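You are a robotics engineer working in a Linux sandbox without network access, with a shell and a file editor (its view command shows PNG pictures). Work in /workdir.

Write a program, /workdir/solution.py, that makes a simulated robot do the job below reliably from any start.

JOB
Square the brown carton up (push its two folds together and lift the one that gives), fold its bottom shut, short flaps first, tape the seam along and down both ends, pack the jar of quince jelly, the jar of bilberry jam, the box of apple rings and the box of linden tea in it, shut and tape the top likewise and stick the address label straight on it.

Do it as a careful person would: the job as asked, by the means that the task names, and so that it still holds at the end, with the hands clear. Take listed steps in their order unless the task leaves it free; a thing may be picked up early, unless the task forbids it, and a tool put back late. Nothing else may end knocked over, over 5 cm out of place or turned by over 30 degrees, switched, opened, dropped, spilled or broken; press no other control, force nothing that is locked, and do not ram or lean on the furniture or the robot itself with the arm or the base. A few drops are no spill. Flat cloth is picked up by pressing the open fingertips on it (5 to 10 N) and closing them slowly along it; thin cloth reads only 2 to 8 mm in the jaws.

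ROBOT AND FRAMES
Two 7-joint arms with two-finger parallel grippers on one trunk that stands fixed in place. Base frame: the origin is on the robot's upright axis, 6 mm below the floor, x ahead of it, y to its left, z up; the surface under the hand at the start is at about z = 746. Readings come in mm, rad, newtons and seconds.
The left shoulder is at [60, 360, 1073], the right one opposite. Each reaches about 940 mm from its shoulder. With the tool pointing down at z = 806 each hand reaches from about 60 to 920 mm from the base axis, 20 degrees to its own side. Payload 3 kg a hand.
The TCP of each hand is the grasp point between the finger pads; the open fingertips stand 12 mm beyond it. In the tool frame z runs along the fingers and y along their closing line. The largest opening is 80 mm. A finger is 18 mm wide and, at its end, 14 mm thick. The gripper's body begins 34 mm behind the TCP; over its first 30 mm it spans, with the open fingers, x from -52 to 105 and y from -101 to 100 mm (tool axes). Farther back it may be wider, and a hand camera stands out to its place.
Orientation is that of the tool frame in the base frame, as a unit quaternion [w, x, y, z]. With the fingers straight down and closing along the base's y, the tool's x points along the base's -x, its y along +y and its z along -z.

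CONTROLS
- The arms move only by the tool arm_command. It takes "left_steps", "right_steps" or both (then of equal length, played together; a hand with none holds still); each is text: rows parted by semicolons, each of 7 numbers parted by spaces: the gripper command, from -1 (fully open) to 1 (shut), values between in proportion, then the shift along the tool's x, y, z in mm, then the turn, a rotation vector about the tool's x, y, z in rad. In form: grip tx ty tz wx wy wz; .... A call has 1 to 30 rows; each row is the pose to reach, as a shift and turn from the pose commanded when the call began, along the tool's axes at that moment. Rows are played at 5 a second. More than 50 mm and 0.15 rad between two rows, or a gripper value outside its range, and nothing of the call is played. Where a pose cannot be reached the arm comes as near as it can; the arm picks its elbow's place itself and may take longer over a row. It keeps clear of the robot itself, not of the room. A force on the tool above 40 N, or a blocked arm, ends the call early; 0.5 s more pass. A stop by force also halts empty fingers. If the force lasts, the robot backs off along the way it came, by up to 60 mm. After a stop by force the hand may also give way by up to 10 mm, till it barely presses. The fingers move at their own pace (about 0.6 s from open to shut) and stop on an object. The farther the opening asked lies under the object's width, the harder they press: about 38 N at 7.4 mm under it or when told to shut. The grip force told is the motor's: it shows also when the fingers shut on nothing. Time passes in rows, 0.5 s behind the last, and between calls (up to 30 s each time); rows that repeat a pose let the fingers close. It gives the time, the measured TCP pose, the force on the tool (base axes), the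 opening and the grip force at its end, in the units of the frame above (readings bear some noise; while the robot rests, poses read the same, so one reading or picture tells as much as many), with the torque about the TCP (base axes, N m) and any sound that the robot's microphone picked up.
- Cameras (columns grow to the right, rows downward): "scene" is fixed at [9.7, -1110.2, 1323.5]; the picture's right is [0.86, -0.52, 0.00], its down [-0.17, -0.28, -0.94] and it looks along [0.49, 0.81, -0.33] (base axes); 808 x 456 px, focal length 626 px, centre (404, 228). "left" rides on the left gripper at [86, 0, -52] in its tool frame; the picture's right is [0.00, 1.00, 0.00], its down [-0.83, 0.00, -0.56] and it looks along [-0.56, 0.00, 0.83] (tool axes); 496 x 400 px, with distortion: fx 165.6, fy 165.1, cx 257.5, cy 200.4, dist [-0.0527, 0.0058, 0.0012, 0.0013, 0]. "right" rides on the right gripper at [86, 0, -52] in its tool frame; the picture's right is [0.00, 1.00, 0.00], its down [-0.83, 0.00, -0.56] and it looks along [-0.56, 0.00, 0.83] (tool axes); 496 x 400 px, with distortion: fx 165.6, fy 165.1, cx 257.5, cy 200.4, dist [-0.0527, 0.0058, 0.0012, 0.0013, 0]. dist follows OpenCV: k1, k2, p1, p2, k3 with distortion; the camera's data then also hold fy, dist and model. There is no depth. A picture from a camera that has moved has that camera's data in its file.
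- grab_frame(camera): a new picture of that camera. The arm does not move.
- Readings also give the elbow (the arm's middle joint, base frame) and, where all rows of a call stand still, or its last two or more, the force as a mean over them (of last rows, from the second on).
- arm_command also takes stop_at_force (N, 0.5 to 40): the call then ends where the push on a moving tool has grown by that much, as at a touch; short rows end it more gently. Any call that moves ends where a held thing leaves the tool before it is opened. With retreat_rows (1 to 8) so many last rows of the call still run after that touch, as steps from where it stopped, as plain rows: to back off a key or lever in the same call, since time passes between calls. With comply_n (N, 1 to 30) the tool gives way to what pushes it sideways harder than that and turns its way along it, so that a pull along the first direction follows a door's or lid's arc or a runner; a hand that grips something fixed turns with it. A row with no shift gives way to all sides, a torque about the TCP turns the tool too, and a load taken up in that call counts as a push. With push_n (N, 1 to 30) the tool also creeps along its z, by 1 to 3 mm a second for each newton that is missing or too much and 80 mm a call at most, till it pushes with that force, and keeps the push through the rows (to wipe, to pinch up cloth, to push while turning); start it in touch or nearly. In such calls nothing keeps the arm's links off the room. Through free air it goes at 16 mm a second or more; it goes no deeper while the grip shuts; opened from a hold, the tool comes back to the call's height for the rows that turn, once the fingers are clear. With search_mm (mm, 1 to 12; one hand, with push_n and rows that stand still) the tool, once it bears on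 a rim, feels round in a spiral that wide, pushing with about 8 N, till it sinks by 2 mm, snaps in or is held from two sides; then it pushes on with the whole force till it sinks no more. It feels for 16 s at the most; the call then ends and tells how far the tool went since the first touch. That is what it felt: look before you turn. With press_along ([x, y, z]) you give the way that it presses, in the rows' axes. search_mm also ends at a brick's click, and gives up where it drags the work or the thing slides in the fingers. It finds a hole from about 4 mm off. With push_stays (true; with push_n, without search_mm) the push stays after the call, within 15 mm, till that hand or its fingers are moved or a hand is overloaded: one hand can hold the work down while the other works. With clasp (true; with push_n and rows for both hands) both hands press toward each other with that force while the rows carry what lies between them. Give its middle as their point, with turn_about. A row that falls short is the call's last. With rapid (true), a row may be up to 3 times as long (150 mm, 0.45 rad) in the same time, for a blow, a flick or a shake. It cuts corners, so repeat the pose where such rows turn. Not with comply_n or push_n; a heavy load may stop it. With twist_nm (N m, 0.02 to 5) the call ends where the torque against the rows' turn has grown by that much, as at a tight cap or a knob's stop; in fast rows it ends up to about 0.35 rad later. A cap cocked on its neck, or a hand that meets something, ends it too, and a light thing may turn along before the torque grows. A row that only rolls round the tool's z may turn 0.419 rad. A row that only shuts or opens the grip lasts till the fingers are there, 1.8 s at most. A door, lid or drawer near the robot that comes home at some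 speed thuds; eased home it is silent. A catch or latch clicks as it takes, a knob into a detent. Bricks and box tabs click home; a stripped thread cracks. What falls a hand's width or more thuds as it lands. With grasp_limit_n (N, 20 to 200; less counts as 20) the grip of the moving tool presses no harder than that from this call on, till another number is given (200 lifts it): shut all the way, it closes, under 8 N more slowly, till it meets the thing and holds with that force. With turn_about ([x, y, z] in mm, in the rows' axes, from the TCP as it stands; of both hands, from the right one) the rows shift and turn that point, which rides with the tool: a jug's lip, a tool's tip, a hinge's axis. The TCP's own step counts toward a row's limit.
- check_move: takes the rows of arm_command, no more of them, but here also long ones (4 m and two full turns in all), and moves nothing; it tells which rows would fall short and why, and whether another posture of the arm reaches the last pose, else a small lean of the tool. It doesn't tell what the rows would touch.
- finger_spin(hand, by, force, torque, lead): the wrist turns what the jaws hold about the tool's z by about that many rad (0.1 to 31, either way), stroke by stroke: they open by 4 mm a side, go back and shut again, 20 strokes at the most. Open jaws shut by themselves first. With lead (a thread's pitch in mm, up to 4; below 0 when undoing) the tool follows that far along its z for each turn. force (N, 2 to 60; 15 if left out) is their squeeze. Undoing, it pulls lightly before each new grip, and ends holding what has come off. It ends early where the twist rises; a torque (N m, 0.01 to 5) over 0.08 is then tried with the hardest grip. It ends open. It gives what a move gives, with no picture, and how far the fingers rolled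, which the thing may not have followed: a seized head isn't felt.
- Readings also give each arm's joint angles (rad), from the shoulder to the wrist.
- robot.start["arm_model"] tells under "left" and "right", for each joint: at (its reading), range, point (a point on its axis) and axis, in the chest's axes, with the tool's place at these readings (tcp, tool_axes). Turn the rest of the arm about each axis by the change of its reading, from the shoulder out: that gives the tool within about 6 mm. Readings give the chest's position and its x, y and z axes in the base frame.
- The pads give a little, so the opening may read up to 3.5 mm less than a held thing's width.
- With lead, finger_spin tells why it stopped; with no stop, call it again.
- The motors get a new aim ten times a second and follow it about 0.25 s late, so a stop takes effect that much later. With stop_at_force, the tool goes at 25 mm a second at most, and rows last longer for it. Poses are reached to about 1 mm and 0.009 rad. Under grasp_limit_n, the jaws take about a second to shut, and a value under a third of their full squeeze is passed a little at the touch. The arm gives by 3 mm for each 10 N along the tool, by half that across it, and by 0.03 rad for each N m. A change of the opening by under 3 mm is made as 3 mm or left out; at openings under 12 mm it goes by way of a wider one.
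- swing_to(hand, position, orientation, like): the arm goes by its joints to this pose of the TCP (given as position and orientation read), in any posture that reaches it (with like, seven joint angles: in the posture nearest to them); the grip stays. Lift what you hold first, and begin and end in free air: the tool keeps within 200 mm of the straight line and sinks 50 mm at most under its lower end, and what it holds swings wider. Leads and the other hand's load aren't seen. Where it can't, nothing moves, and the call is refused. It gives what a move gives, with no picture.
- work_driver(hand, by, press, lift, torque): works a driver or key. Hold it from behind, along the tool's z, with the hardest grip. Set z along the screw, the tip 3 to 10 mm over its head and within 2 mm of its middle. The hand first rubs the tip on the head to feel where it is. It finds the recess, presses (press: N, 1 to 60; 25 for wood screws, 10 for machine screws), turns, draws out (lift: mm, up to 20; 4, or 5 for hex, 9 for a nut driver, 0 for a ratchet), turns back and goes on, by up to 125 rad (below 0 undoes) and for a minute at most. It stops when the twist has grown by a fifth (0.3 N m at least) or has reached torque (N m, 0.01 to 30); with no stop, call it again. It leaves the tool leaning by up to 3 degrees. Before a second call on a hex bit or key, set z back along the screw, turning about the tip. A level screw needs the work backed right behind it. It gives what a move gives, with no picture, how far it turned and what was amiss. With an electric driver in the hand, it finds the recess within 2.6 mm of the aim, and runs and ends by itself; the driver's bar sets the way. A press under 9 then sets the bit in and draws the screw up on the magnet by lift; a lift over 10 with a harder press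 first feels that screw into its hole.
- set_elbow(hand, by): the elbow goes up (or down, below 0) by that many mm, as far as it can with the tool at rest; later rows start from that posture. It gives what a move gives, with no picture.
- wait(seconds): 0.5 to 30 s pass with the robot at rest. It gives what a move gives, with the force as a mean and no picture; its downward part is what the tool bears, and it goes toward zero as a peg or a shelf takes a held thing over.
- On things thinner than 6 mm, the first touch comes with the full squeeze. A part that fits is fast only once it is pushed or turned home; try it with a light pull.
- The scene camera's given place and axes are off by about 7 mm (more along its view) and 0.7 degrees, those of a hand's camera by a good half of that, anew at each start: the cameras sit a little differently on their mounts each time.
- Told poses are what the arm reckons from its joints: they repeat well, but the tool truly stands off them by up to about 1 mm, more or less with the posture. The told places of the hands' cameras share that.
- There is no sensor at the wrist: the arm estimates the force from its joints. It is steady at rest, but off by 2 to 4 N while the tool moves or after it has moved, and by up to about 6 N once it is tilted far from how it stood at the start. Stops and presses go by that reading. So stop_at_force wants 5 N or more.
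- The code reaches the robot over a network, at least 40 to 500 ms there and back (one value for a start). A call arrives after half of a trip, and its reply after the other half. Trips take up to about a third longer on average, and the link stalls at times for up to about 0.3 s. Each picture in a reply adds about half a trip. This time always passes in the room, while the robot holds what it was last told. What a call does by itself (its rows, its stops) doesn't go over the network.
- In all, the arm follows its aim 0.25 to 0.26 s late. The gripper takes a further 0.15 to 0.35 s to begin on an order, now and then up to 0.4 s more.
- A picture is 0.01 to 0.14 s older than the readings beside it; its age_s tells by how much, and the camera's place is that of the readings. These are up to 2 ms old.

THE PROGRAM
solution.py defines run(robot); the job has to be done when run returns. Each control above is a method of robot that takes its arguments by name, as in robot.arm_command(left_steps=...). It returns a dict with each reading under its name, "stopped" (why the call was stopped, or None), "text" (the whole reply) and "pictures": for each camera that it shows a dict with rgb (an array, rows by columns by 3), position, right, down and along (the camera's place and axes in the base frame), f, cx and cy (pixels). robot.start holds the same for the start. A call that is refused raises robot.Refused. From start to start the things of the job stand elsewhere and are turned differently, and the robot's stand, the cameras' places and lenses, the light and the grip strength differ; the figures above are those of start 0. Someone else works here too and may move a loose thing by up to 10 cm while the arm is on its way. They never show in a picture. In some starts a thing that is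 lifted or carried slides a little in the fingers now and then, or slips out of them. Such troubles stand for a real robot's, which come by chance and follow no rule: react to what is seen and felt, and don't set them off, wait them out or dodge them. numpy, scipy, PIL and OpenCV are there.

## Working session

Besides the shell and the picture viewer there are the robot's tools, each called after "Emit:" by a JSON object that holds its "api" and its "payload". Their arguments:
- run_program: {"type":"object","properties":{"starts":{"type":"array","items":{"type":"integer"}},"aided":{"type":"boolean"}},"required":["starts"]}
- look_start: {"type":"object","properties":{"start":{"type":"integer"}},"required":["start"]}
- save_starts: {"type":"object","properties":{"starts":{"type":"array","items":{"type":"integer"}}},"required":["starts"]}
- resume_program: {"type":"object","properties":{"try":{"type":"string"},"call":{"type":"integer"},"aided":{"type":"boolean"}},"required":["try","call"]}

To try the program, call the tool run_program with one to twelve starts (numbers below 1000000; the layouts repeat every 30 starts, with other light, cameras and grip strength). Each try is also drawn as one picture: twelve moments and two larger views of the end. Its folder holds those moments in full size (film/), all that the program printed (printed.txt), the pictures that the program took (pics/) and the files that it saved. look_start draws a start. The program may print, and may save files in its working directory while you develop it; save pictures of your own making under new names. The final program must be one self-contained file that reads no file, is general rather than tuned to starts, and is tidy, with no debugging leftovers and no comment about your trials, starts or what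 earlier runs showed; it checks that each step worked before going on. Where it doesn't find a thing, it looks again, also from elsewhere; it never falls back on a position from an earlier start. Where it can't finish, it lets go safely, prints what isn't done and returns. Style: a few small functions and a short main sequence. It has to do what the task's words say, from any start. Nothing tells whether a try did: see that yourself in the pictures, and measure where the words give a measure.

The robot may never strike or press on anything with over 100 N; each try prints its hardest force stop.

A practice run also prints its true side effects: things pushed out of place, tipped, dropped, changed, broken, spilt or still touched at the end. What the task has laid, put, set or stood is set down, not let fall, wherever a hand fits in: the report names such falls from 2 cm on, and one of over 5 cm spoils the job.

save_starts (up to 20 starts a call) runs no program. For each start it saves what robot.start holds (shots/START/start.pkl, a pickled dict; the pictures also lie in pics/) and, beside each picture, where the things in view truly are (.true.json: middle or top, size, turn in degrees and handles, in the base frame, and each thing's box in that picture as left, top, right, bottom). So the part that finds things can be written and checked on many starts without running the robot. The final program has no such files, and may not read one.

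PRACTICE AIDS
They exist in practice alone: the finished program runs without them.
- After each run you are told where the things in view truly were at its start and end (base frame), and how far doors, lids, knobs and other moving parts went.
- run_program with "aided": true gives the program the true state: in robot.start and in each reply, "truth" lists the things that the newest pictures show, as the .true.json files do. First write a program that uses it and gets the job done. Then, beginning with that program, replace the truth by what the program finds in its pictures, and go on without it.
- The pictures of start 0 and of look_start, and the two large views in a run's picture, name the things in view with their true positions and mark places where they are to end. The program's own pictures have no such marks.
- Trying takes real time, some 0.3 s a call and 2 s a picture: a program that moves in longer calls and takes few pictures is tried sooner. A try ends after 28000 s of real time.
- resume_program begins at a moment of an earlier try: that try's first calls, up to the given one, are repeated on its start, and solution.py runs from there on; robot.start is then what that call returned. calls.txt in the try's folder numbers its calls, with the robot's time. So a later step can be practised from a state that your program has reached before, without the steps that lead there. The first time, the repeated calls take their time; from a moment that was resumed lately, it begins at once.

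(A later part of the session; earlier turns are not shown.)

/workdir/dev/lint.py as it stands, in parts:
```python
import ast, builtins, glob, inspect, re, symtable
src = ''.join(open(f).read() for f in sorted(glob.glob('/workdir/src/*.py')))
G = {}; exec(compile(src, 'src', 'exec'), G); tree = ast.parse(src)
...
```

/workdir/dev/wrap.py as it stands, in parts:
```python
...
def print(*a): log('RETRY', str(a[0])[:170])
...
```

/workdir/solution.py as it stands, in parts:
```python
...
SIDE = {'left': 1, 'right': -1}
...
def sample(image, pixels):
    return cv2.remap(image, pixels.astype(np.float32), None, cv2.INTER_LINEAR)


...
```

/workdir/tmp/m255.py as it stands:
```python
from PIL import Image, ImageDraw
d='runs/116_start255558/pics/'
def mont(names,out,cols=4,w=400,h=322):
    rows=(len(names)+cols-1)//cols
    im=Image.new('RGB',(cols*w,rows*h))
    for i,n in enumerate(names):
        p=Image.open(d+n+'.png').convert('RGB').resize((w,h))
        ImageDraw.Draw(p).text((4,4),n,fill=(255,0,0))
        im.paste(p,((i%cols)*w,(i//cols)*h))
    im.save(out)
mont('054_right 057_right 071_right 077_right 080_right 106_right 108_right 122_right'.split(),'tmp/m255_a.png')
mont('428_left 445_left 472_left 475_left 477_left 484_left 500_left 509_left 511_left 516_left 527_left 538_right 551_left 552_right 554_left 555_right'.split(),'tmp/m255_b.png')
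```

View /workdir/tmp/m255_a.png

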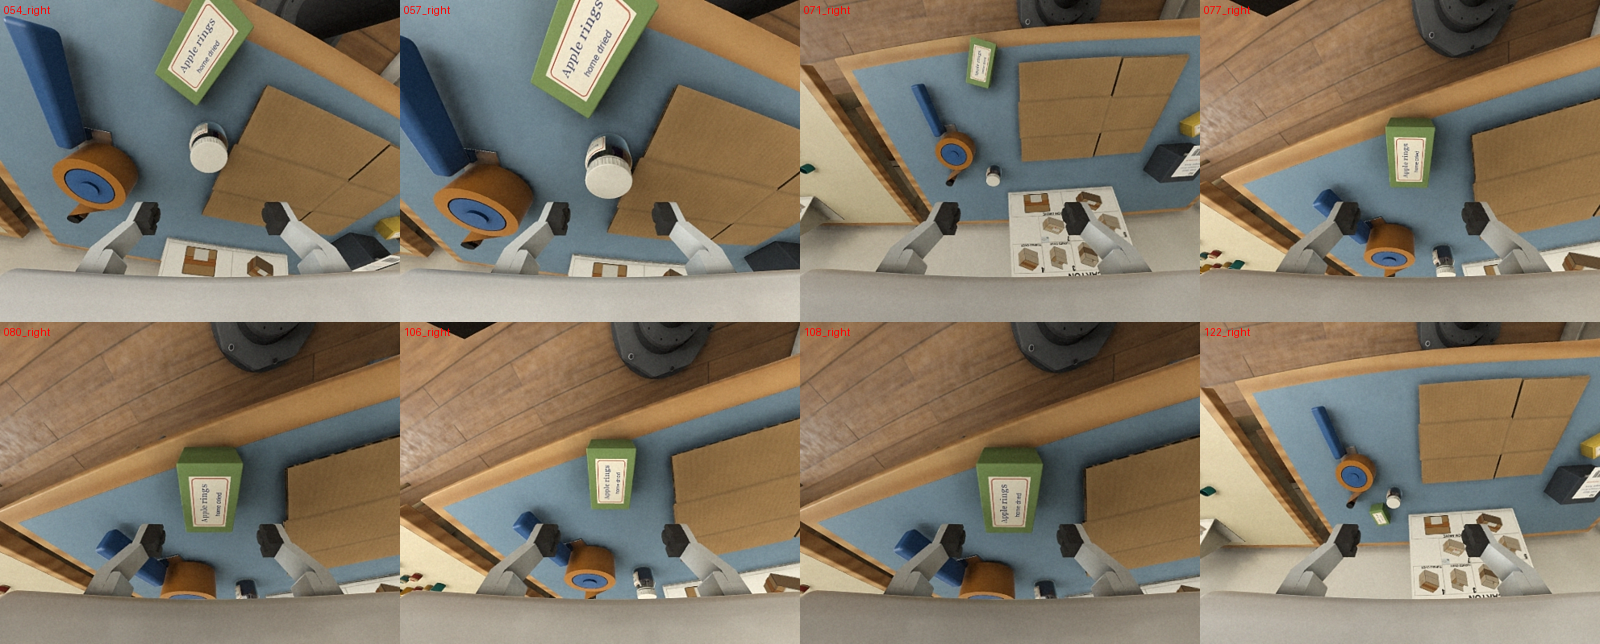

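View /workdir/tmp/m255_b.png

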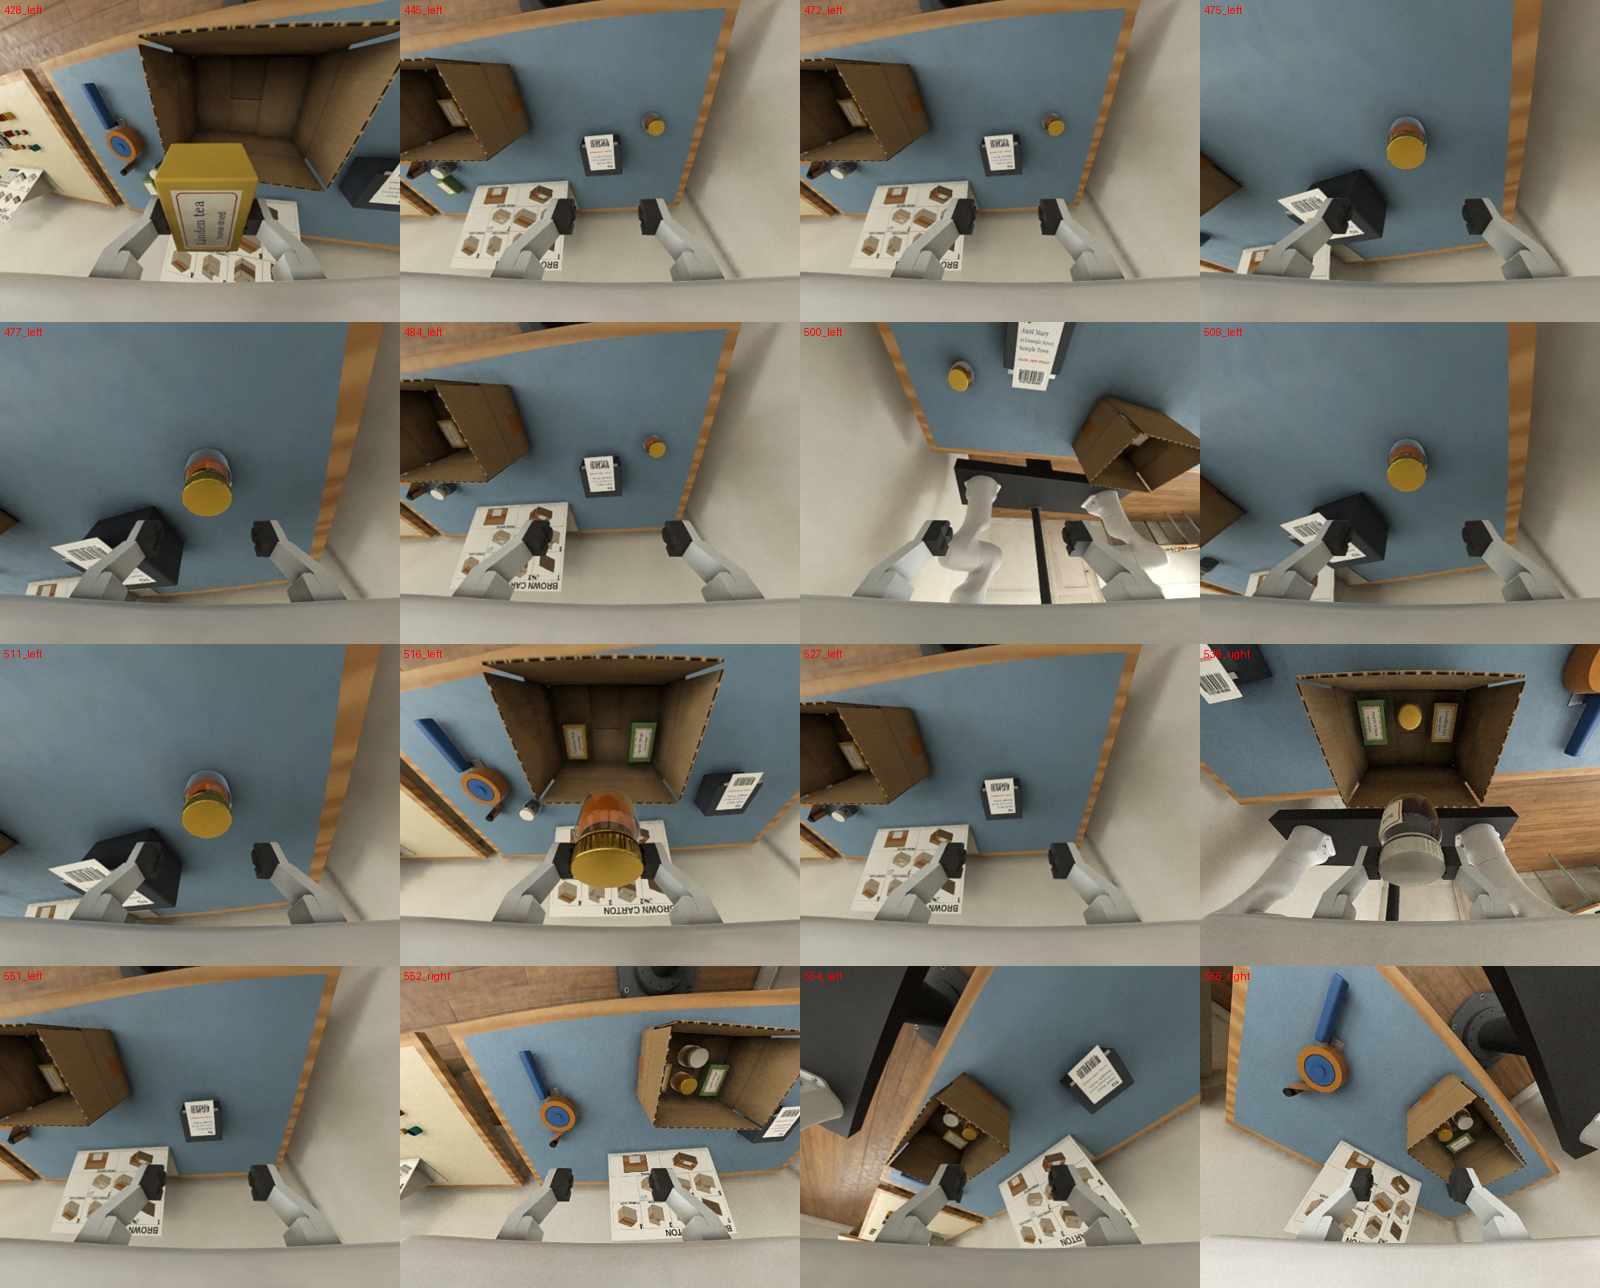

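```bash
cd /workdir && grep -n "Slipped\|print(\|\.bear(" solution.py; sed -n 900,973p solution.py; sed -n 1015,1153p solution.py; sed -n 1595,1640p solution.py; cat runs/116_start255558/pics/477_left.json | head -30
```

```text
389:class Slipped(Failed):
479:            raise (Slipped if 'left the tool' in stopped else Blocked if 'force' in stopped else Failed)(stopped)
992:    press = arms.bear([hand], 2.5)[hand]
1143:        except Slipped:
1182:            press = arms.bear(SIDE, 3)
1199:    arms.bear(SIDE, 2.5)
1208:    arms.bear(['right'], 4.5, slack=3)
1265:    rim = above(rim, (arms.bear([hand], 2.5, slack=6)[hand] - rim @ edge_press(hand, 0, 3))[2, 3])
1320:            press = arms.bear(SIDE, 4.5)
1377:    arms.bear(['left'], 4.5)
1429:        print(f'tape gun: {failure}')
1548:        arms.bear(['right'], 3)
1592:    depth = (arms.bear(['right'], 3.5)['right'] - dabs[0])[2, 3]
1627:            print(f'{act.__name__}: {failure}')
1636:            print('Not done:', ', '.join(rest.__name__.replace('_', ' ') for rest in STEPS[index:]))
1638:    print('The carton is packed, taped and labelled.')

    def path(x, y, part):
        via = shift(x, y) @ start @ turn(Z, part * spin)
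        return [between(a, b, t) for a, b in ((start, via), (via, goal)) for t in np.linspace(1 / 6, 1, 6)]

    def cost(poses):
        room = bench.room(np.array([apply(pose, sheet) for pose in poses]), FIXED).min(1)
        middles = np.array([start, *poses])[:, :3, 3]
        return (np.sum(np.maximum(0, 20 - room) ** 2) + np.sum(np.maximum(0, 100 - bench.inset(middles)) ** 2)
                + norm(np.diff(middles, axis=0), axis=1).sum())
    return min((path(*via) for via in grid(range(-120, 81, 40), range(-120, 121, 40), (0, .5))), key=cost)


def plan(bench):
    """Choose where to square, fold and tape the carton. Gives the points that have to be clear for that."""
    space = spaces()
    bench.spots = {work: choose_spot(bench, space[work], *PLACES[work]) for work in space}
    start = bench.at['carton']
    path = [start] + slide_path(bench, start, bench.spots['squaring'] @ inv(FLAT_TO_TUBE))
    return np.vstack([*(apply(bench.spots[work], space[work]) for work in space),
                      thinned(*(apply(pose, filled(FLAT[0].corners, 30)) for pose in path)),
                      hand_cloud([bench.at['tape gun'] @ GUN_GRIP])])


# ------------------------------------------------------------------ carrying the goods


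def size_of(bench, name):
    return np.ptp(np.vstack([part.corners for part in bench.shapes[name]]), axis=0)


def width_of(bench, name):
    """How wide a thing is where it is gripped."""
    return 22 if name == 'tape gun' else 44 if name in JARS else size_of(bench, name)[1]


def grip_room(bench, name, grip):
    """The least distance of the open hand at a grip from any other thing, the table or a wall beside it."""
    points = hand_cloud([grip, above(grip, 60)], width_of(bench, name) + 20, 20)
    sideways = bench.inset(points * Y + bench.table.corners.mean(0) * X)
    return np.min([bench.room(points, set(bench.at) - {name}), points[:, 2] - bench.top + 8, sideways + 80])


def grip_cost(bench, name, grip):
    """Near zero for a grip that is easy to reach, shuts level and leaves room to every other thing."""
    hand, room = bench.hand_for[name], grip_room(bench, name, grip)
    return (max(strain(hand, grip), strain(hand, grip @ DRAWN_BACK)) + abs(twist_of(hand, grip) - 20) / 90
            + 50 * abs(grip[2, 1]) + max(0, 15 - room) + 10 * max(0, 7 - room))


def grips_on(bench, name):
    """The grips on the gun's handle, on a jar's end or across a box. A lying or hemmed-in jar is taken aslant."""
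    lying = bench.overturned(name) and bench.shapes[name] not in JAR_ON_LID
    if name == 'tape gun':
        grips = [UPSIDE_DOWN @ grip for grip in BEHIND_PLATE] if lying else [shift(4) @ GUN_GRIP]
    elif lying:
        grips = ON_LYING_LID
    else:
        yaws = range(0, 360, 15 if name in JARS else 180)
        grips = [level(0, 0, size_of(bench, name)[2] - 5, yaw) @ DOWN for yaw in yaws]
    if name in JARS and all(grip_room(bench, name, bench.at[name] @ grip) < 4 for grip in grips):
        grips = [shift(-40 * lying) @ grip @ turn(Y, tilt) for grip in grips for tilt in (-44, -22, 22, 44)]
    return [eased(bench.hand_for[name], bench.at[name] @ grip) for grip in grips]


def choose_grip(bench, name):
    return min(grips_on(bench, name), key=lambda grip: grip_cost(bench, name, grip))


def cramped(bench, name, grip):
    """Whether a grip is too near to other things or, for the gun, to the robot."""
    return grip_room(bench, name, grip) < 4 or name == 'tape gun' and reach_to('right', grip[:3, 3]) < 310



def close_in(bench, name):
    """Come down round a thing and shut the fingers; the gun's handle is slid along till its roll bears on them."""
    arms, hand, width = bench.arms, bench.hand_for[name], width_of(bench, name)
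    back = shift(*bench.at[name][:3, 0] * (0 if name in GOODS else -16))
    arms.opening[hand] = width + 20
    bench.travel({hand: above(back @ choose_grip(bench, name), 45)}, 130)
    if name in GOODS and not (bench.in_place(name, bench.look([hand]), within=6) or bench.overturned(name)):
        raise Blocked(f'the {name} has moved')
    grip = min(grips_on(bench, name), key=lambda pose: apart(pose, arms.aimed[hand]))
    arms.feel(hand, back @ grip)
    if name not in GOODS:
        arms.grip([hand], width + 8)
        arms.lead(hand, grip, speed=25)
    arms.grip([hand], 0, 20 if name in GOODS else 200)
    if not -5 < arms.gap(hand) - width < (10 if name in JARS else 5):
        raise Blocked(f'the {name} is not between the fingers')
    return grip


def take(bench, name):
    """Grip a thing, wherever it has got to meanwhile. Gives the grip."""
    for _ in range(6):
        bench.arms.opening[bench.hand_for[name]] = 80
        if bench.shapes[name] in GUN_ON_EDGE:
            tip_gun(bench)
            continue
        bench.approach(name, lambda: {bench.hand_for[name]: above(choose_grip(bench, name), 85)})
        grip = choose_grip(bench, name)
        try:
            if name in JARS or not cramped(bench, name, grip):
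                return close_in(bench, name)
            drag_clear(bench, name, grip)
        except Blocked:
            bench.arms.let_go([bench.hand_for[name]])
            bench.locate(name)
    raise Failed(f'the {name} could not be gripped')


def set_down(bench, name, held, place, hand):
    """Stand a held thing on the table and let go of it."""
    grip = place @ inv(held)
    bench.travel({hand: above(grip, 40)})
    bench.arms.feel(hand, grip, 20)
    bench.arms.let_go([hand])
    bench.at[name] = place


def parking_place(bench, name, held):
    """A place for a held thing near by, well on the table and out of the way."""
    start, hand, others = bench.at[name], bench.hand_for[name], set(bench.at) - {name}
    spots = grid(range(280, 960, 20), SIDE[hand] * np.arange(0, 700, 20), (bench.top,))
    inset, work = bench.inset(spots), KDTree(bench.busy).query(spots + Z * 45)[0]
    rough = (4 * np.maximum(0, 75 - work) + 2 * np.maximum(0, 85 - bench.room(spots + Z * 10, others))
             + 4 * np.maximum(0, 40 - inset) + np.maximum(0, 150 - inset) / 4
             + np.maximum(0, reach_to(hand, spots) - 720) + norm(spots - start[:3, 3], axis=1) / 30)
    grips = [inv(held), ON_LYING_LID[0]] if bench.overturned(name) else [inv(held)]
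    body = filled(bench.shapes[name][0].corners, 25)

    def cost(index, place):
        tight = max(0, 15 - bench.room(apply(place, body), others).min())
        return (rough[index] + 20 * tight + abs(yaw_of(inv(start) @ place)) / 40
                + 2 * sum(grip_cost(bench, name, place @ grip) for grip in grips))
    options = [(index, level(*spots[index], yaw_of(start) + spin))
               for index in np.argsort(rough)[:80:2] for spin in range(-180, 180, 30)]
    return min(options, key=lambda option: cost(*option))[1]


def turn_gun_over(bench, held):
    """Pass the overturned gun to the left hand, which takes it from the other side and lays it down."""
    arms, name = bench.arms, 'tape gun'
    space = thinned(*(filled(part.corners, 30) for part in SHAPES[name]), hand_cloud([SECOND_GRIP]))

    def cost(place):
        room = bench.room(apply(place, space), set(bench.at) - {name}).min()
        return strain('left', place @ SECOND_GRIP) - min(room, bench.inset(place[:3, 3]) - 40)
    places = grid(range(400, 701, 30), range(-330, -119, 30), (bench.top,), range(-20, 101, 20))
    place = min((level(*place) for place in places), key=cost)
    hanging = shift(*place[:2, 3], bench.top + 260) @ turn(Y, 90) @ turn(X, -90)
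    bench.travel({'right': hanging @ inv(held), 'left': hanging @ SECOND_GRIP @ shift(z=-90)})
    arms.lead('left', hanging @ SECOND_GRIP, speed=50)
    arms.grip(['left'], 0)
    if abs(arms.gap('left') - width_of(bench, name)) > 5:
        arms.let_go(['left'])
        raise Failed('the left hand has missed the gun')
    arms.let_go(['right'])
    bench.shapes[name] = SHAPES[name]
    arms.lead('right', shift(y=-150) @ arms.aimed['right'])
    bench.home(['right'], 560)
    set_down(bench, name, inv(SECOND_GRIP), place, 'left')
    bench.home(['left'])


def righted(bench, name, held):
    """The form and the pose in the hand with which an overturned jar is set down: from lid to side to foot."""
    if bench.shapes[name] in JAR_ON_LID:
        if held[2, 2] < -cos(10):
            return TUMBLED[name][0], inv(LAYING_OVER)
    elif inv(held)[0, 3] > 0:
        return SHAPES[name], held @ ON_SIDE
    return bench.shapes[name], held


def carry(bench, name, use=None):
    """Pick a thing up for use(hand, held), with held its pose in the hand, or else to set it aside.

    What slips is fetched again, what had to be taken askew is set down for a fresh grip, and the gun is put back.
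    """
    arms, origin = bench.arms, None
    for _ in range(8):
        grip = take(bench, name)
        hand, held = bench.hand_for[name], inv(grip) @ bench.at[name]
        origin = bench.at[name] if origin is None or name in GOODS else origin
        try:
            arms.lead(hand, above(grip, 100), speed=100)
            if bench.overturned(name) and name not in JARS:
                turn_gun_over(bench, held @ UPSIDE_DOWN)
                continue
            if bench.overturned(name):
                bench.shapes[name], held = righted(bench, name, held)
            elif use and name not in GOODS:
                use(hand, held)
                use = None
            elif use and held[2, 2] < -cos(3):
                return use(hand, held)
            set_down(bench, name, held, parking_place(bench, name, held) if name in GOODS else origin, hand)
            if not use and not bench.overturned(name):
                return
        except Slipped:
            arms.opening = dict.fromkeys(SIDE, 80)
            bench.at[name] = level(*arms.pose(hand)[:2, 3], bench.top, yaw_of(arms.pose(hand) @ held))
            bench.find_lost(name)
        except Failed:
            bench.home()
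            set_down(bench, name, held, origin, hand)
            raise
    raise Failed(f'the {name} keeps slipping')


    arms.opening['right'] = 80
    bench.home()
    if abs(wrap(yaw_of(find_label(bench)) - yaw_of(bench.at['carton']), 90)) > 8:
        raise Failed('the label does not lie straight')


# ------------------------------------------------------------------ the job

STEPS = [survey, make_room, square_up, stand_up, fold_bottom, tape_bottom, turn_over, pack, fold_top, tape_top,
         stick_label, press_label]


def clear_hands(bench):
    """Let go of everything; what a hand carries is first lowered till it stands."""
    arms = bench.arms
    for hand in SIDE:
        with suppress(Failed):
            if arms.gap(hand) > 15 and arms.reply[hand + '_finger_force'] > 8:
                arms.feel(hand, above(arms.aimed[hand], bench.top + 20 - arms.aimed[hand][2, 3]))
        with suppress(Failed):
            arms.let_go([hand])
    with suppress(Failed):
        bench.home()


def attempt(bench, act):
    """Do a step, and try again with the hands cleared if it fails. Tells whether it is done."""
    for _ in range(3):
        try:
            act(bench)
            return True
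        except Failed as failure:
            print(f'{act.__name__}: {failure}')
        clear_hands(bench)
    return False


def run(robot):
    bench = Bench(robot)
    for index, act in enumerate(STEPS):
        if not attempt(bench, act):
            print('Not done:', ', '.join(rest.__name__.replace('_', ' ') for rest in STEPS[index:]))
            return
    print('The carton is packed, taped and labelled.')
{"position": [435.7, 442.1, 884.8], "right": [0.2406, 0.9706, 0.0005], "down": [0.8039, -0.1996, 0.5602], "along": [0.5439, -0.1344, -0.8283], "f": 165.6, "cx": 257.5, "cy": 200.4, "fy": 165.1, "dist": [-0.0527, 0.0058, 0.0012, 0.0013, 0], "model": "radial", "age_s": 0.043}
```

```bash
cd /workdir && cat >> tmp/m255.py <<'E'
mont('022_left 030_left 048_left 126_left 352_left 357_left 381_left 384_left 388_left 391_left 394_left 400_left 407_left 413_left 420_left 422_left'.split(),'tmp/m255_c.png')
E
python3 tmp/m255.py; sed -n 1245,1275p solution.py; sed -n 1405,1470p solution.py; grep -n "def find_lost" -A32 solution.py; grep -n "def locate" -A25 solution.py; grep -n "def approach" -A18 solution.py
```

```text
    bench.expect(ON_FLAPS[1], bench.spots['folding'])


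def turn_over(bench):
    slide_shut(bench, BOTTOM_RIM, bench.spots['folding'])
    roll_over(bench, (105, -180), (85, 0), bench.spots['folding'])
    bench.expect(OPEN, bench.spots['folding'])


def crease(bench, hand, height):
    """Fold a short flap down by its edge, so that it stays half shut."""
    arms = bench.arms
    rim = above(look_over(bench), height)

    def press(*places, **pace):
        arms.lead(hand, *(rim @ edge_press(hand, *place) for place in places), **pace)
    arms.opening[hand] = 0
    bench.home(set(SIDE) - {hand}, 450)
    press((0, -50), (0, -8))
    press((0, 3), speed=20)
    rim = above(rim, (arms.bear([hand], 2.5, slack=6)[hand] - rim @ edge_press(hand, 0, 3))[2, 3])
    press(*((angle, 3 - min(angle, 40) / 30) for angle in range(10, 91, 10)), (90, 8), speed=40)
    press(*((angle, 0) for angle in (90, 75, 60, 45, 35)), (35, -50), speed=80)
    arms.opening[hand] = 80


def pinch_flap(arms, hand):
    arms.grip([hand], 0)
    if arms.gap(hand) < 1:
        raise Failed('a long flap is not between the fingers')

    bench.home([hand])
    return views


def is_taped(bench, height):
    """Whether tape, which is redder than the card beside it, shows along the seam and well down both ends."""
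    top, views = above(bench.at['carton'], height + CARD), look_at_ends(bench)

    def contrast(view, strip):
        red, green, _ = np.log(sample(view.smooth, view.project(apply(top, [strip, strip * (5, 1, 1)]))) + 1).T
        return (red - green) @ (1, -1)
    seam = np.maximum(*(contrast(view, grid((-9, 9), range(-110, 111, 10), (0,))) for view in views))
    ends = [contrast(view, grid((-9, 9), (end * 124,), range(-40, -10, 3))) for view, end in zip(views, (1, -1))]
    return all(np.mean(part > .07) > .8 for part in (seam, *ends))


def tape(bench, height):
    """Tape the flaps at a height shut."""
    slide_shut(bench, height, bench.spots['taping'])
    top = above(look_over(bench), height + CARD) @ turn(Z, -90)
    bench.home()
    try:
        carry(bench, 'tape gun', lambda *_: lay_tape(bench, top))
    except Failed as failure:
        print(f'tape gun: {failure}')
        clear_hands(bench)
    bench.locate('carton')
    if not is_taped(bench, height):
        raise Failed('the tape does not cover the seam and both ends')


def tape_bottom(bench):
    tape(bench, BOTTOM_RIM)


def tape_top(bench):
    tape(bench, TOP_RIM)


# ------------------------------------------------------------------ packing


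def stow(bench, name, place):
    """Set one of the goods into the open carton, with the hand at place(hand) but for its height. Gives the hand."""
    arms = bench.arms

    def goal(held):
        pose = bench.at['carton'] @ place(bench.hand_for[name])
        lowest = apply(pose @ held, bench.shapes[name][0].corners)[:, 2].min()
        return above(pose, bench.top + CARD + 2 - lowest)

    def deliver(hand, held):
        bench.travel({hand: above(goal(held), 260)})
        if not bench.unmoved('carton'):
            bench.locate('carton')
            bench.travel({hand: above(goal(held), 260)})
        arms.lead(hand, above(goal(held), 190), above(goal(held), 130), speed=90)
        arms.feel(hand, goal(held), 20)
    carry(bench, name, deliver)
    del bench.at[name]
    hand = bench.hand_for[name]
    arms.grip([hand], arms.gap(hand) + 16)
    arms.lead(hand, above(arms.aimed[hand], 28), speed=50)
    return hand


678:    def find_lost(self, name):
679-        """Look from many places for a thing that has been moved or has fallen, whichever side it lies on."""
680-        def likelihood(found):
681-            _, quality, form = found
682-            return quality + .13 * (form is SHAPES[name]) - .13 * (form in JAR_ON_LID)
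683-        self.home()
684-        views = [view for view in self.look() + self.look_around() if view.hand == self.hand_for.get(name, view.hand)]
685-        self.home()
686-        if name in TUMBLED:
687-            forms = SHAPES[name], *TUMBLED[name]
688-            pose, quality, form = max(((*self.search(name, form, views), form) for form in forms), key=likelihood)
689-            if quality > .27:
690-                self.at[name], self.shapes[name] = pose, form
691-                if name in JARS:
692-                    self.hand_for[name] = min(SIDE, key=lambda hand: reach_to(hand, pose[:3, 3]))
693-                return
694-        if not self.in_place(name, views, within=350):
695-            raise Failed(f'the {name} is not to be seen')
696-
697-    def overturned(self, name):
698-        return name not in BOXES and self.shapes[name] is not SHAPES[name]
699-
700-    def approach(self, name, hover, height=330):
701-        """Bring hands to hover(), a dict of poses, and follow the thing if it has been moved meanwhile."""
702-        for _ in range(3):
703-            self.travel(hover(), height)
704-            if self.in_place(name, self.look(hover())):
705-                return self.at[name]
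706-            self.find_lost(name)
707-        raise Failed(f'the {name} is not where it seems to be')
708-
709-
710-def find_table(bench, views):
662:    def locate(self, name):
663-        """Find a thing with the hands out of the way."""
664-        self.home()
665-        if not self.in_place(name, self.look([self.hand_for[name]] if name in self.hand_for else SIDE), within=60):
666-            self.find_lost(name)
667-        return self.at[name]
668-
669-    def expect(self, form, pose):
670-        """See that the carton has taken a new form; if not, it counts as having the old one still."""
671-        old, self.shapes['carton'], self.at['carton'] = self.shapes['carton'], form, pose
672-        try:
673-            self.locate('carton')
674-        except Failed:
675-            self.shapes['carton'] = old
676-            raise
677-
678-    def find_lost(self, name):
679-        """Look from many places for a thing that has been moved or has fallen, whichever side it lies on."""
680-        def likelihood(found):
681-            _, quality, form = found
682-            return quality + .13 * (form is SHAPES[name]) - .13 * (form in JAR_ON_LID)
683-        self.home()
684-        views = [view for view in self.look() + self.look_around() if view.hand == self.hand_for.get(name, view.hand)]
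685-        self.home()
686-        if name in TUMBLED:
687-            forms = SHAPES[name], *TUMBLED[name]
700:    def approach(self, name, hover, height=330):
701-        """Bring hands to hover(), a dict of poses, and follow the thing if it has been moved meanwhile."""
702-        for _ in range(3):
703-            self.travel(hover(), height)
704-            if self.in_place(name, self.look(hover())):
705-                return self.at[name]
706-            self.find_lost(name)
707-        raise Failed(f'the {name} is not where it seems to be')
708-
709-
710-def find_table(bench, views):
711-    """The table's rough height is where the views agree on its colour."""
712-    plane = grid(range(100, 1300, 8), range(-900, 900, 8), (0,)).reshape(150, -1, 3)
713-    shares = {z: share(views, ('table',), plane + Z * z) for z in range(690, 800, 6)}
714-    bench.top = min(shares, key=lambda z: np.sum(shares[z] * (1 - shares[z])))
715-    patches = cv2.connectedComponents(np.uint8(shares[bench.top] > .7))[1]
716-    large = (np.bincount(patches.ravel()) > 800)[patches] & (patches > 0)
717-    corners = cv2.boxPoints(cv2.minAreaRect(plane[large][:, :2].astype(np.float32)))
718-    bench.table = Part((), np.array([(x, y, z) for x, y in corners for z in (-1e3, 1e3)]))
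```

View /workdir/tmp/m255_c.png

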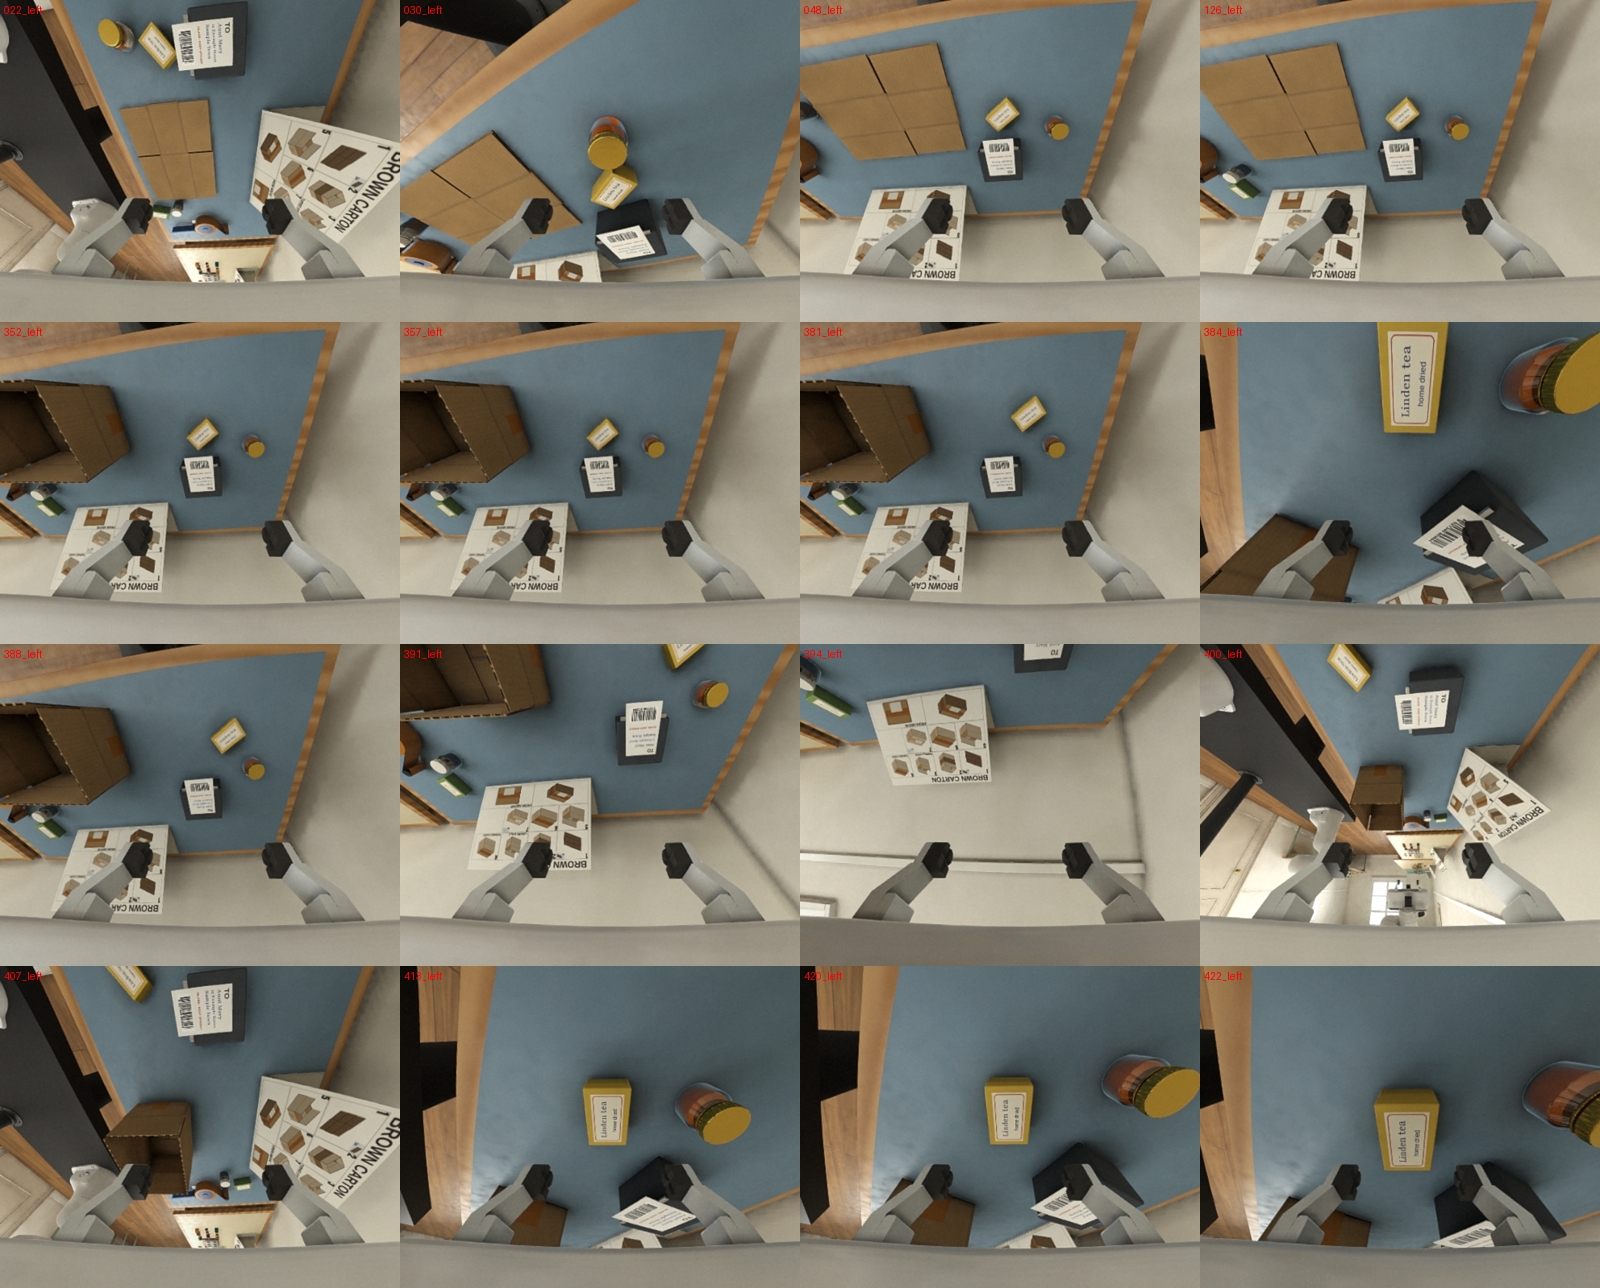

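```bash
cd /workdir && python3 - <<'E'
import glob
old="""        except Slipped:
            arms.opening = dict.fromkeys(SIDE, 80)
"""
new="""        except Slipped:
            print(f'The {name} has slipped from the fingers.')
            arms.opening = dict.fromkeys(SIDE, 80)
"""
n=0
for f in sorted(glob.glob('src/*.py')):
    s=open(f).read()
    if old in s:
        n+=s.count(old); open(f,'w').write(s.replace(old,new))
print(n)
E
cat src/*.py > solution.py && diff solution.py tmp/solution_116.py; python3 -m py_compile solution.py && cp solution.py tmp/solution_117.py; python3 -c "
import random
s=random.sample(range(400000,999999),12); print(s,[x%30 for x in s])"
```

```text
1
1144d1143
<             print(f'The {name} has slipped from the fingers.')
[995139, 993476, 642373, 459082, 542214, 409538, 815628, 955866, 836583, 622831, 557431, 800085] [9, 26, 13, 22, 24, 8, 18, 6, 3, 1, 1, 15]
```

Emit:
{"api": "run_program", "payload": {"starts": [995139,993476,642373,459082,542214,409538,815628,955866,836583,622831,557431,800085]}}

```text
start 995139: the program ran to its end; ended at 1265 s after 613 calls; force stops 0; side effects: none; picture: runs/117_start995139/film.png
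truly, at the start (base frame, mm): brown carton middle [529.0, 36.0, 745.0], turned -102.0 degrees; jar of quince jelly middle [477.0, 304.0, 775.0], turned -99.0 degrees; brown carton inside top [485.0, 45.0, 832.0], turned -102.0 degrees; jar of bilberry jam middle [577.0, -345.0, 775.0], turned 135.0 degrees; box of apple rings middle [382.0, -324.0, 764.0], turned -116.0 degrees; box of linden tea middle [406.0, 286.0, 762.0], turned 172.0 degrees; address label middle [713.0, 178.0, 819.0], turned -92.0 degrees; brown carton back wall middle [494.0, -131.0, 755.0], turned to 178.0 degrees (shut 90.0, open 0.0); brown carton back bottom flap middle [402.0, -112.0, 755.0], turned to 0.0 degrees (shut 90.0, open 0.0); brown carton back top flap middle [586.0, -150.0, 755.0], turned to 0.0 degrees (shut 90.0, open 0.0); label feeder middle [739.0, 177.0, 781.0], turned -92.0 degrees; brown carton left bottom flap middle [448.0, 88.0, 752.0], turned to 0.0 degrees (shut 90.0, open 0.0); brown carton left wall middle [536.0, 70.0, 752.0], turned to 2.0 degrees (shut 90.0, open 0.0); brown carton front bottom flap middle [437.0, 55.0, 745.0], turned to 0.0 degrees (shut 90.0, open 0.0); brown carton front top flap middle [621.0, 17.0, 745.0], turned to 0.0 degrees (shut 90.0, open 0.0); brown carton left top flap middle [624.0, 52.0, 752.0], turned to 0.0 degrees (shut 90.0, open 0.0)
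truly, at the end (base frame, mm): brown carton middle [505.0, 88.0, 796.0], turned 0.0 degrees; address label middle [508.0, 42.0, 849.0], turned -89.0 degrees; brown carton front top flap middle [505.0, 45.0, 847.0], turned to 90.0 degrees (shut 90.0, open 0.0); brown carton back top flap middle [512.0, -42.0, 847.0], turned to 89.9 degrees (shut 90.0, open 0.0); brown carton back wall middle [512.0, -86.0, 796.0], turned to 92.3 degrees (shut 90.0, open 0.0); blue tape gun middle [503.0, -492.0, 773.0], turned 1.0 degrees; brown carton left top flap middle [429.0, 2.0, 843.0], turned to 89.7 degrees (shut 90.0, open 0.0); brown carton right top flap middle [587.0, 0.0, 843.0], turned to 89.7 degrees (shut 90.0, open 0.0); brown carton left wall middle [386.0, 1.0, 796.0], turned to 87.7 degrees (shut 90.0, open 0.0); label feeder middle [739.0, 177.0, 781.0], turned -92.0 degrees; brown carton right wall middle [630.0, 2.0, 796.0], turned to 87.7 degrees (shut 90.0, open 0.0)
truly, parts that move: brown carton back wall turns from 90 (shut) to 0 (open) degrees: 178 at the start, 85.8 to 178 on the way, 92.3 at the end; brown carton back bottom flap turns from 90 (shut) to 0 (open) degrees: 0 at the start, -1.5 to 90.3 on the way, 90 at the end; brown carton back top flap turns from 90 (shut) to 0 (open) degrees: 0 at the start, -0.2 to 90.3 on the way, 89.9 at the end; brown carton left bottom flap turns from 90 (shut) to 0 (open) degrees: 0 at the start, 0 to 90 on the way, 89.7 at the end; brown carton left wall turns from 90 (shut) to 0 (open) degrees: 2 at the start, 2 to 94.2 on the way, 87.7 at the end; brown carton front bottom flap turns from 90 (shut) to 0 (open) degrees: 0 at the start, -2.3 to 90.3 on the way, 90 at the end; brown carton front top flap turns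 from 90 (shut) to 0 (open) degrees: 0 at the start, -0.1 to 90.3 on the way, 90 at the end; brown carton left top flap turns from 90 (shut) to 0 (open) degrees: 0 at the start, 0 to 91.5 on the way, 89.7 at the end
The carton is packed, taped and labelled.

start 993476: the program ran to its end; ended at 1280 s after 631 calls; force stops 0; side effects: none; picture: runs/117_start993476/film.png
truly, at the start (base frame, mm): brown carton middle [434.0, 13.0, 738.0], turned -88.0 degrees; jar of quince jelly middle [273.0, 203.0, 767.0], turned -103.0 degrees; brown carton inside top [390.0, 11.0, 825.0], turned -88.0 degrees; jar of bilberry jam middle [502.0, -353.0, 767.0], turned -4.0 degrees; box of apple rings middle [337.0, -351.0, 756.0], turned -92.0 degrees; box of linden tea middle [331.0, 304.0, 754.0], turned 148.0 degrees; address label middle [561.0, 247.0, 811.0], turned -88.0 degrees; brown carton back top flap middle [534.0, -154.0, 748.0], turned to 0.0 degrees (shut 90.0, open 0.0); brown carton right top flap middle [531.0, -189.0, 741.0], turned to -0.0 degrees (shut 90.0, open 0.0); brown carton back wall middle [440.0, -157.0, 748.0], turned to 178.0 degrees (shut 90.0, open 0.0); brown carton right wall middle [441.0, -192.0, 741.0], turned to 2.0 degrees (shut 90.0, open 0.0); label feeder middle [587.0, 248.0, 774.0], turned -88.0 degrees; brown carton back bottom flap middle [346.0, -160.0, 748.0], turned to 0.0 degrees (shut 90.0, open 0.0); brown carton right bottom flap middle [352.0, -195.0, 741.0], turned to -0.0 degrees (shut 90.0, open 0.0); brown carton front top flap middle [528.0, 16.0, 738.0], turned to 0.0 degrees (shut 90.0, open 0.0); brown carton left top flap middle [523.0, 51.0, 745.0], turned to 0.0 degrees (shut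 90.0, open 0.0)
truly, at the end (base frame, mm): brown carton middle [439.0, -2.0, 789.0], turned 0.0 degrees; brown carton inside top [439.0, -88.0, 744.0], turned 0.0 degrees; address label middle [444.0, -43.0, 841.0], turned -89.0 degrees; brown carton back top flap middle [446.0, -132.0, 839.0], turned to 89.9 degrees (shut 90.0, open 0.0); brown carton back wall middle [446.0, -175.0, 789.0], turned to 92.3 degrees (shut 90.0, open 0.0); brown carton right top flap middle [521.0, -90.0, 836.0], turned to 89.7 degrees (shut 90.0, open 0.0); label feeder middle [587.0, 248.0, 774.0], turned -88.0 degrees; brown carton left top flap middle [363.0, -87.0, 836.0], turned to 89.7 degrees (shut 90.0, open 0.0); brown carton front top flap middle [439.0, -45.0, 839.0], turned to 90.0 degrees (shut 90.0, open 0.0); brown carton right wall middle [564.0, -88.0, 789.0], turned to 87.7 degrees (shut 90.0, open 0.0); blue tape gun middle [493.0, -483.0, 765.0], turned 8.0 degrees; brown carton back bottom flap middle [446.0, -132.0, 738.0], turned to 90.0 degrees (shut 90.0, open 0.0); brown carton left wall middle [320.0, -89.0, 789.0], turned to 87.7 degrees (shut 90.0, open 0.0); brown carton front bottom flap middle [439.0, -45.0, 738.0], turned to 90.0 degrees (shut 90.0, open 0.0)
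truly, parts that move: brown carton back top flap turns from 90 (shut) to 0 (open) degrees: 0 at the start, -1.2 to 90.3 on the way, 89.9 at the end; brown carton right top flap turns from 90 (shut) to 0 (open) degrees: -0 at the start, -0 to 93.5 on the way, 89.7 at the end; brown carton back wall turns from 90 (shut) to 0 (open) degrees: 178 at the start, 85.3 to 178 on the way, 92.3 at the end; brown carton right wall turns from 90 (shut) to 0 (open) degrees: 2 at the start, 2 to 94.7 on the way, 87.7 at the end; brown carton back bottom flap turns from 90 (shut) to 0 (open) degrees: 0 at the start, -1.5 to 90.3 on the way, 90 at the end; brown carton right bottom flap turns from 90 (shut) to 0 (open) degrees: -0 at the start, -0 to 91.8 on the way, 89.7 at the end; brown carton front top flap turns from 90 (shut) to 0 (open) degrees: 0 at the start, -0.7 to 90.3 on the way, 90 at the end; brown carton left top flap turns from 90 (shut) to 0 (open) degrees: 0 at the start, 0 to 92.2 on the way, 89.7 at the end
The carton is packed, taped and labelled.

start 642373: the program ran to its end; ended at 1246 s after 605 calls; force stops 0; side effects: none; picture: runs/117_start642373/film.png
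truly, at the start (base frame, mm): jar of quince jelly middle [479.0, 197.0, 774.0], turned -160.0 degrees; brown carton inside top [564.0, -68.0, 831.0], turned -110.0 degrees; jar of bilberry jam middle [368.0, -206.0, 774.0], turned 82.0 degrees; box of apple rings middle [437.0, -399.0, 763.0], turned 92.0 degrees; box of linden tea middle [599.0, 168.0, 761.0], turned 153.0 degrees; address label middle [742.0, 166.0, 818.0], turned -72.0 degrees; brown carton back bottom flap middle [459.0, -210.0, 754.0], turned to 0.0 degrees (shut 90.0, open 0.0); brown carton back wall middle [547.0, -243.0, 754.0], turned to 178.0 degrees (shut 90.0, open 0.0); brown carton back top flap middle [635.0, -275.0, 754.0], turned to 0.0 degrees (shut 90.0, open 0.0); brown carton front bottom flap middle [518.0, -51.0, 745.0], turned to 0.0 degrees (shut 90.0, open 0.0); brown carton left bottom flap middle [534.0, -19.0, 752.0], turned to 0.0 degrees (shut 90.0, open 0.0); brown carton left wall middle [618.0, -50.0, 752.0], turned to 2.0 degrees (shut 90.0, open 0.0); brown carton front top flap middle [694.0, -116.0, 745.0], turned to 0.0 degrees (shut 90.0, open 0.0); brown carton left top flap middle [703.0, -81.0, 752.0], turned to 0.0 degrees (shut 90.0, open 0.0); label feeder middle [767.0, 174.0, 780.0], turned -72.0 degrees; leaflet middle [840.0, -210.0, 876.0], turned -112.0 degrees
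truly, at the end (base frame, mm): brown carton middle [509.0, 88.0, 795.0], turned 0.0 degrees; address label middle [509.0, 43.0, 848.0], turned -90.0 degrees; brown carton front top flap middle [509.0, 45.0, 846.0], turned to 90.0 degrees (shut 90.0, open 0.0); brown carton back top flap middle [516.0, -42.0, 846.0], turned to 89.9 degrees (shut 90.0, open 0.0); brown carton back wall middle [517.0, -85.0, 795.0], turned to 92.3 degrees (shut 90.0, open 0.0); brown carton left top flap middle [434.0, 3.0, 842.0], turned to 89.7 degrees (shut 90.0, open 0.0); brown carton right top flap middle [592.0, 1.0, 842.0], turned to 89.7 degrees (shut 90.0, open 0.0); brown carton left wall middle [391.0, 1.0, 795.0], turned to 87.7 degrees (shut 90.0, open 0.0); blue tape gun middle [563.0, -573.0, 772.0], turned 5.0 degrees; brown carton right wall middle [635.0, 2.0, 795.0], turned to 87.7 degrees (shut 90.0, open 0.0); label feeder middle [767.0, 174.0, 780.0], turned -72.0 degrees; leaflet middle [840.0, -210.0, 876.0], turned -112.0 degrees
truly, parts that move: brown carton back bottom flap turns from 90 (shut) to 0 (open) degrees: 0 at the start, -1.5 to 90.3 on the way, 90 at the end; brown carton back wall turns from 90 (shut) to 0 (open) degrees: 178 at the start, 85 to 178 on the way, 92.3 at the end; brown carton back top flap turns from 90 (shut) to 0 (open) degrees: 0 at the start, 0 to 90.3 on the way, 89.9 at the end; brown carton front bottom flap turns from 90 (shut) to 0 (open) degrees: 0 at the start, -1.9 to 90.3 on the way, 90 at the end; brown carton left bottom flap turns from 90 (shut) to 0 (open) degrees: 0 at the start, 0 to 90 on the way, 89.7 at the end; brown carton left wall turns from 90 (shut) to 0 (open) degrees: 2 at the start, 2 to 95 on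 the way, 87.7 at the end; brown carton front top flap turns from 90 (shut) to 0 (open) degrees: 0 at the start, 0 to 90.3 on the way, 90 at the end; brown carton left top flap turns from 90 (shut) to 0 (open) degrees: 0 at the start, -0.1 to 91.3 on the way, 89.7 at the end
The carton is packed, taped and labelled.

start 459082: the program ran to its end; ended at 1325 s after 632 calls; force stops 0; side effects: none; picture: runs/117_start459082/film.png
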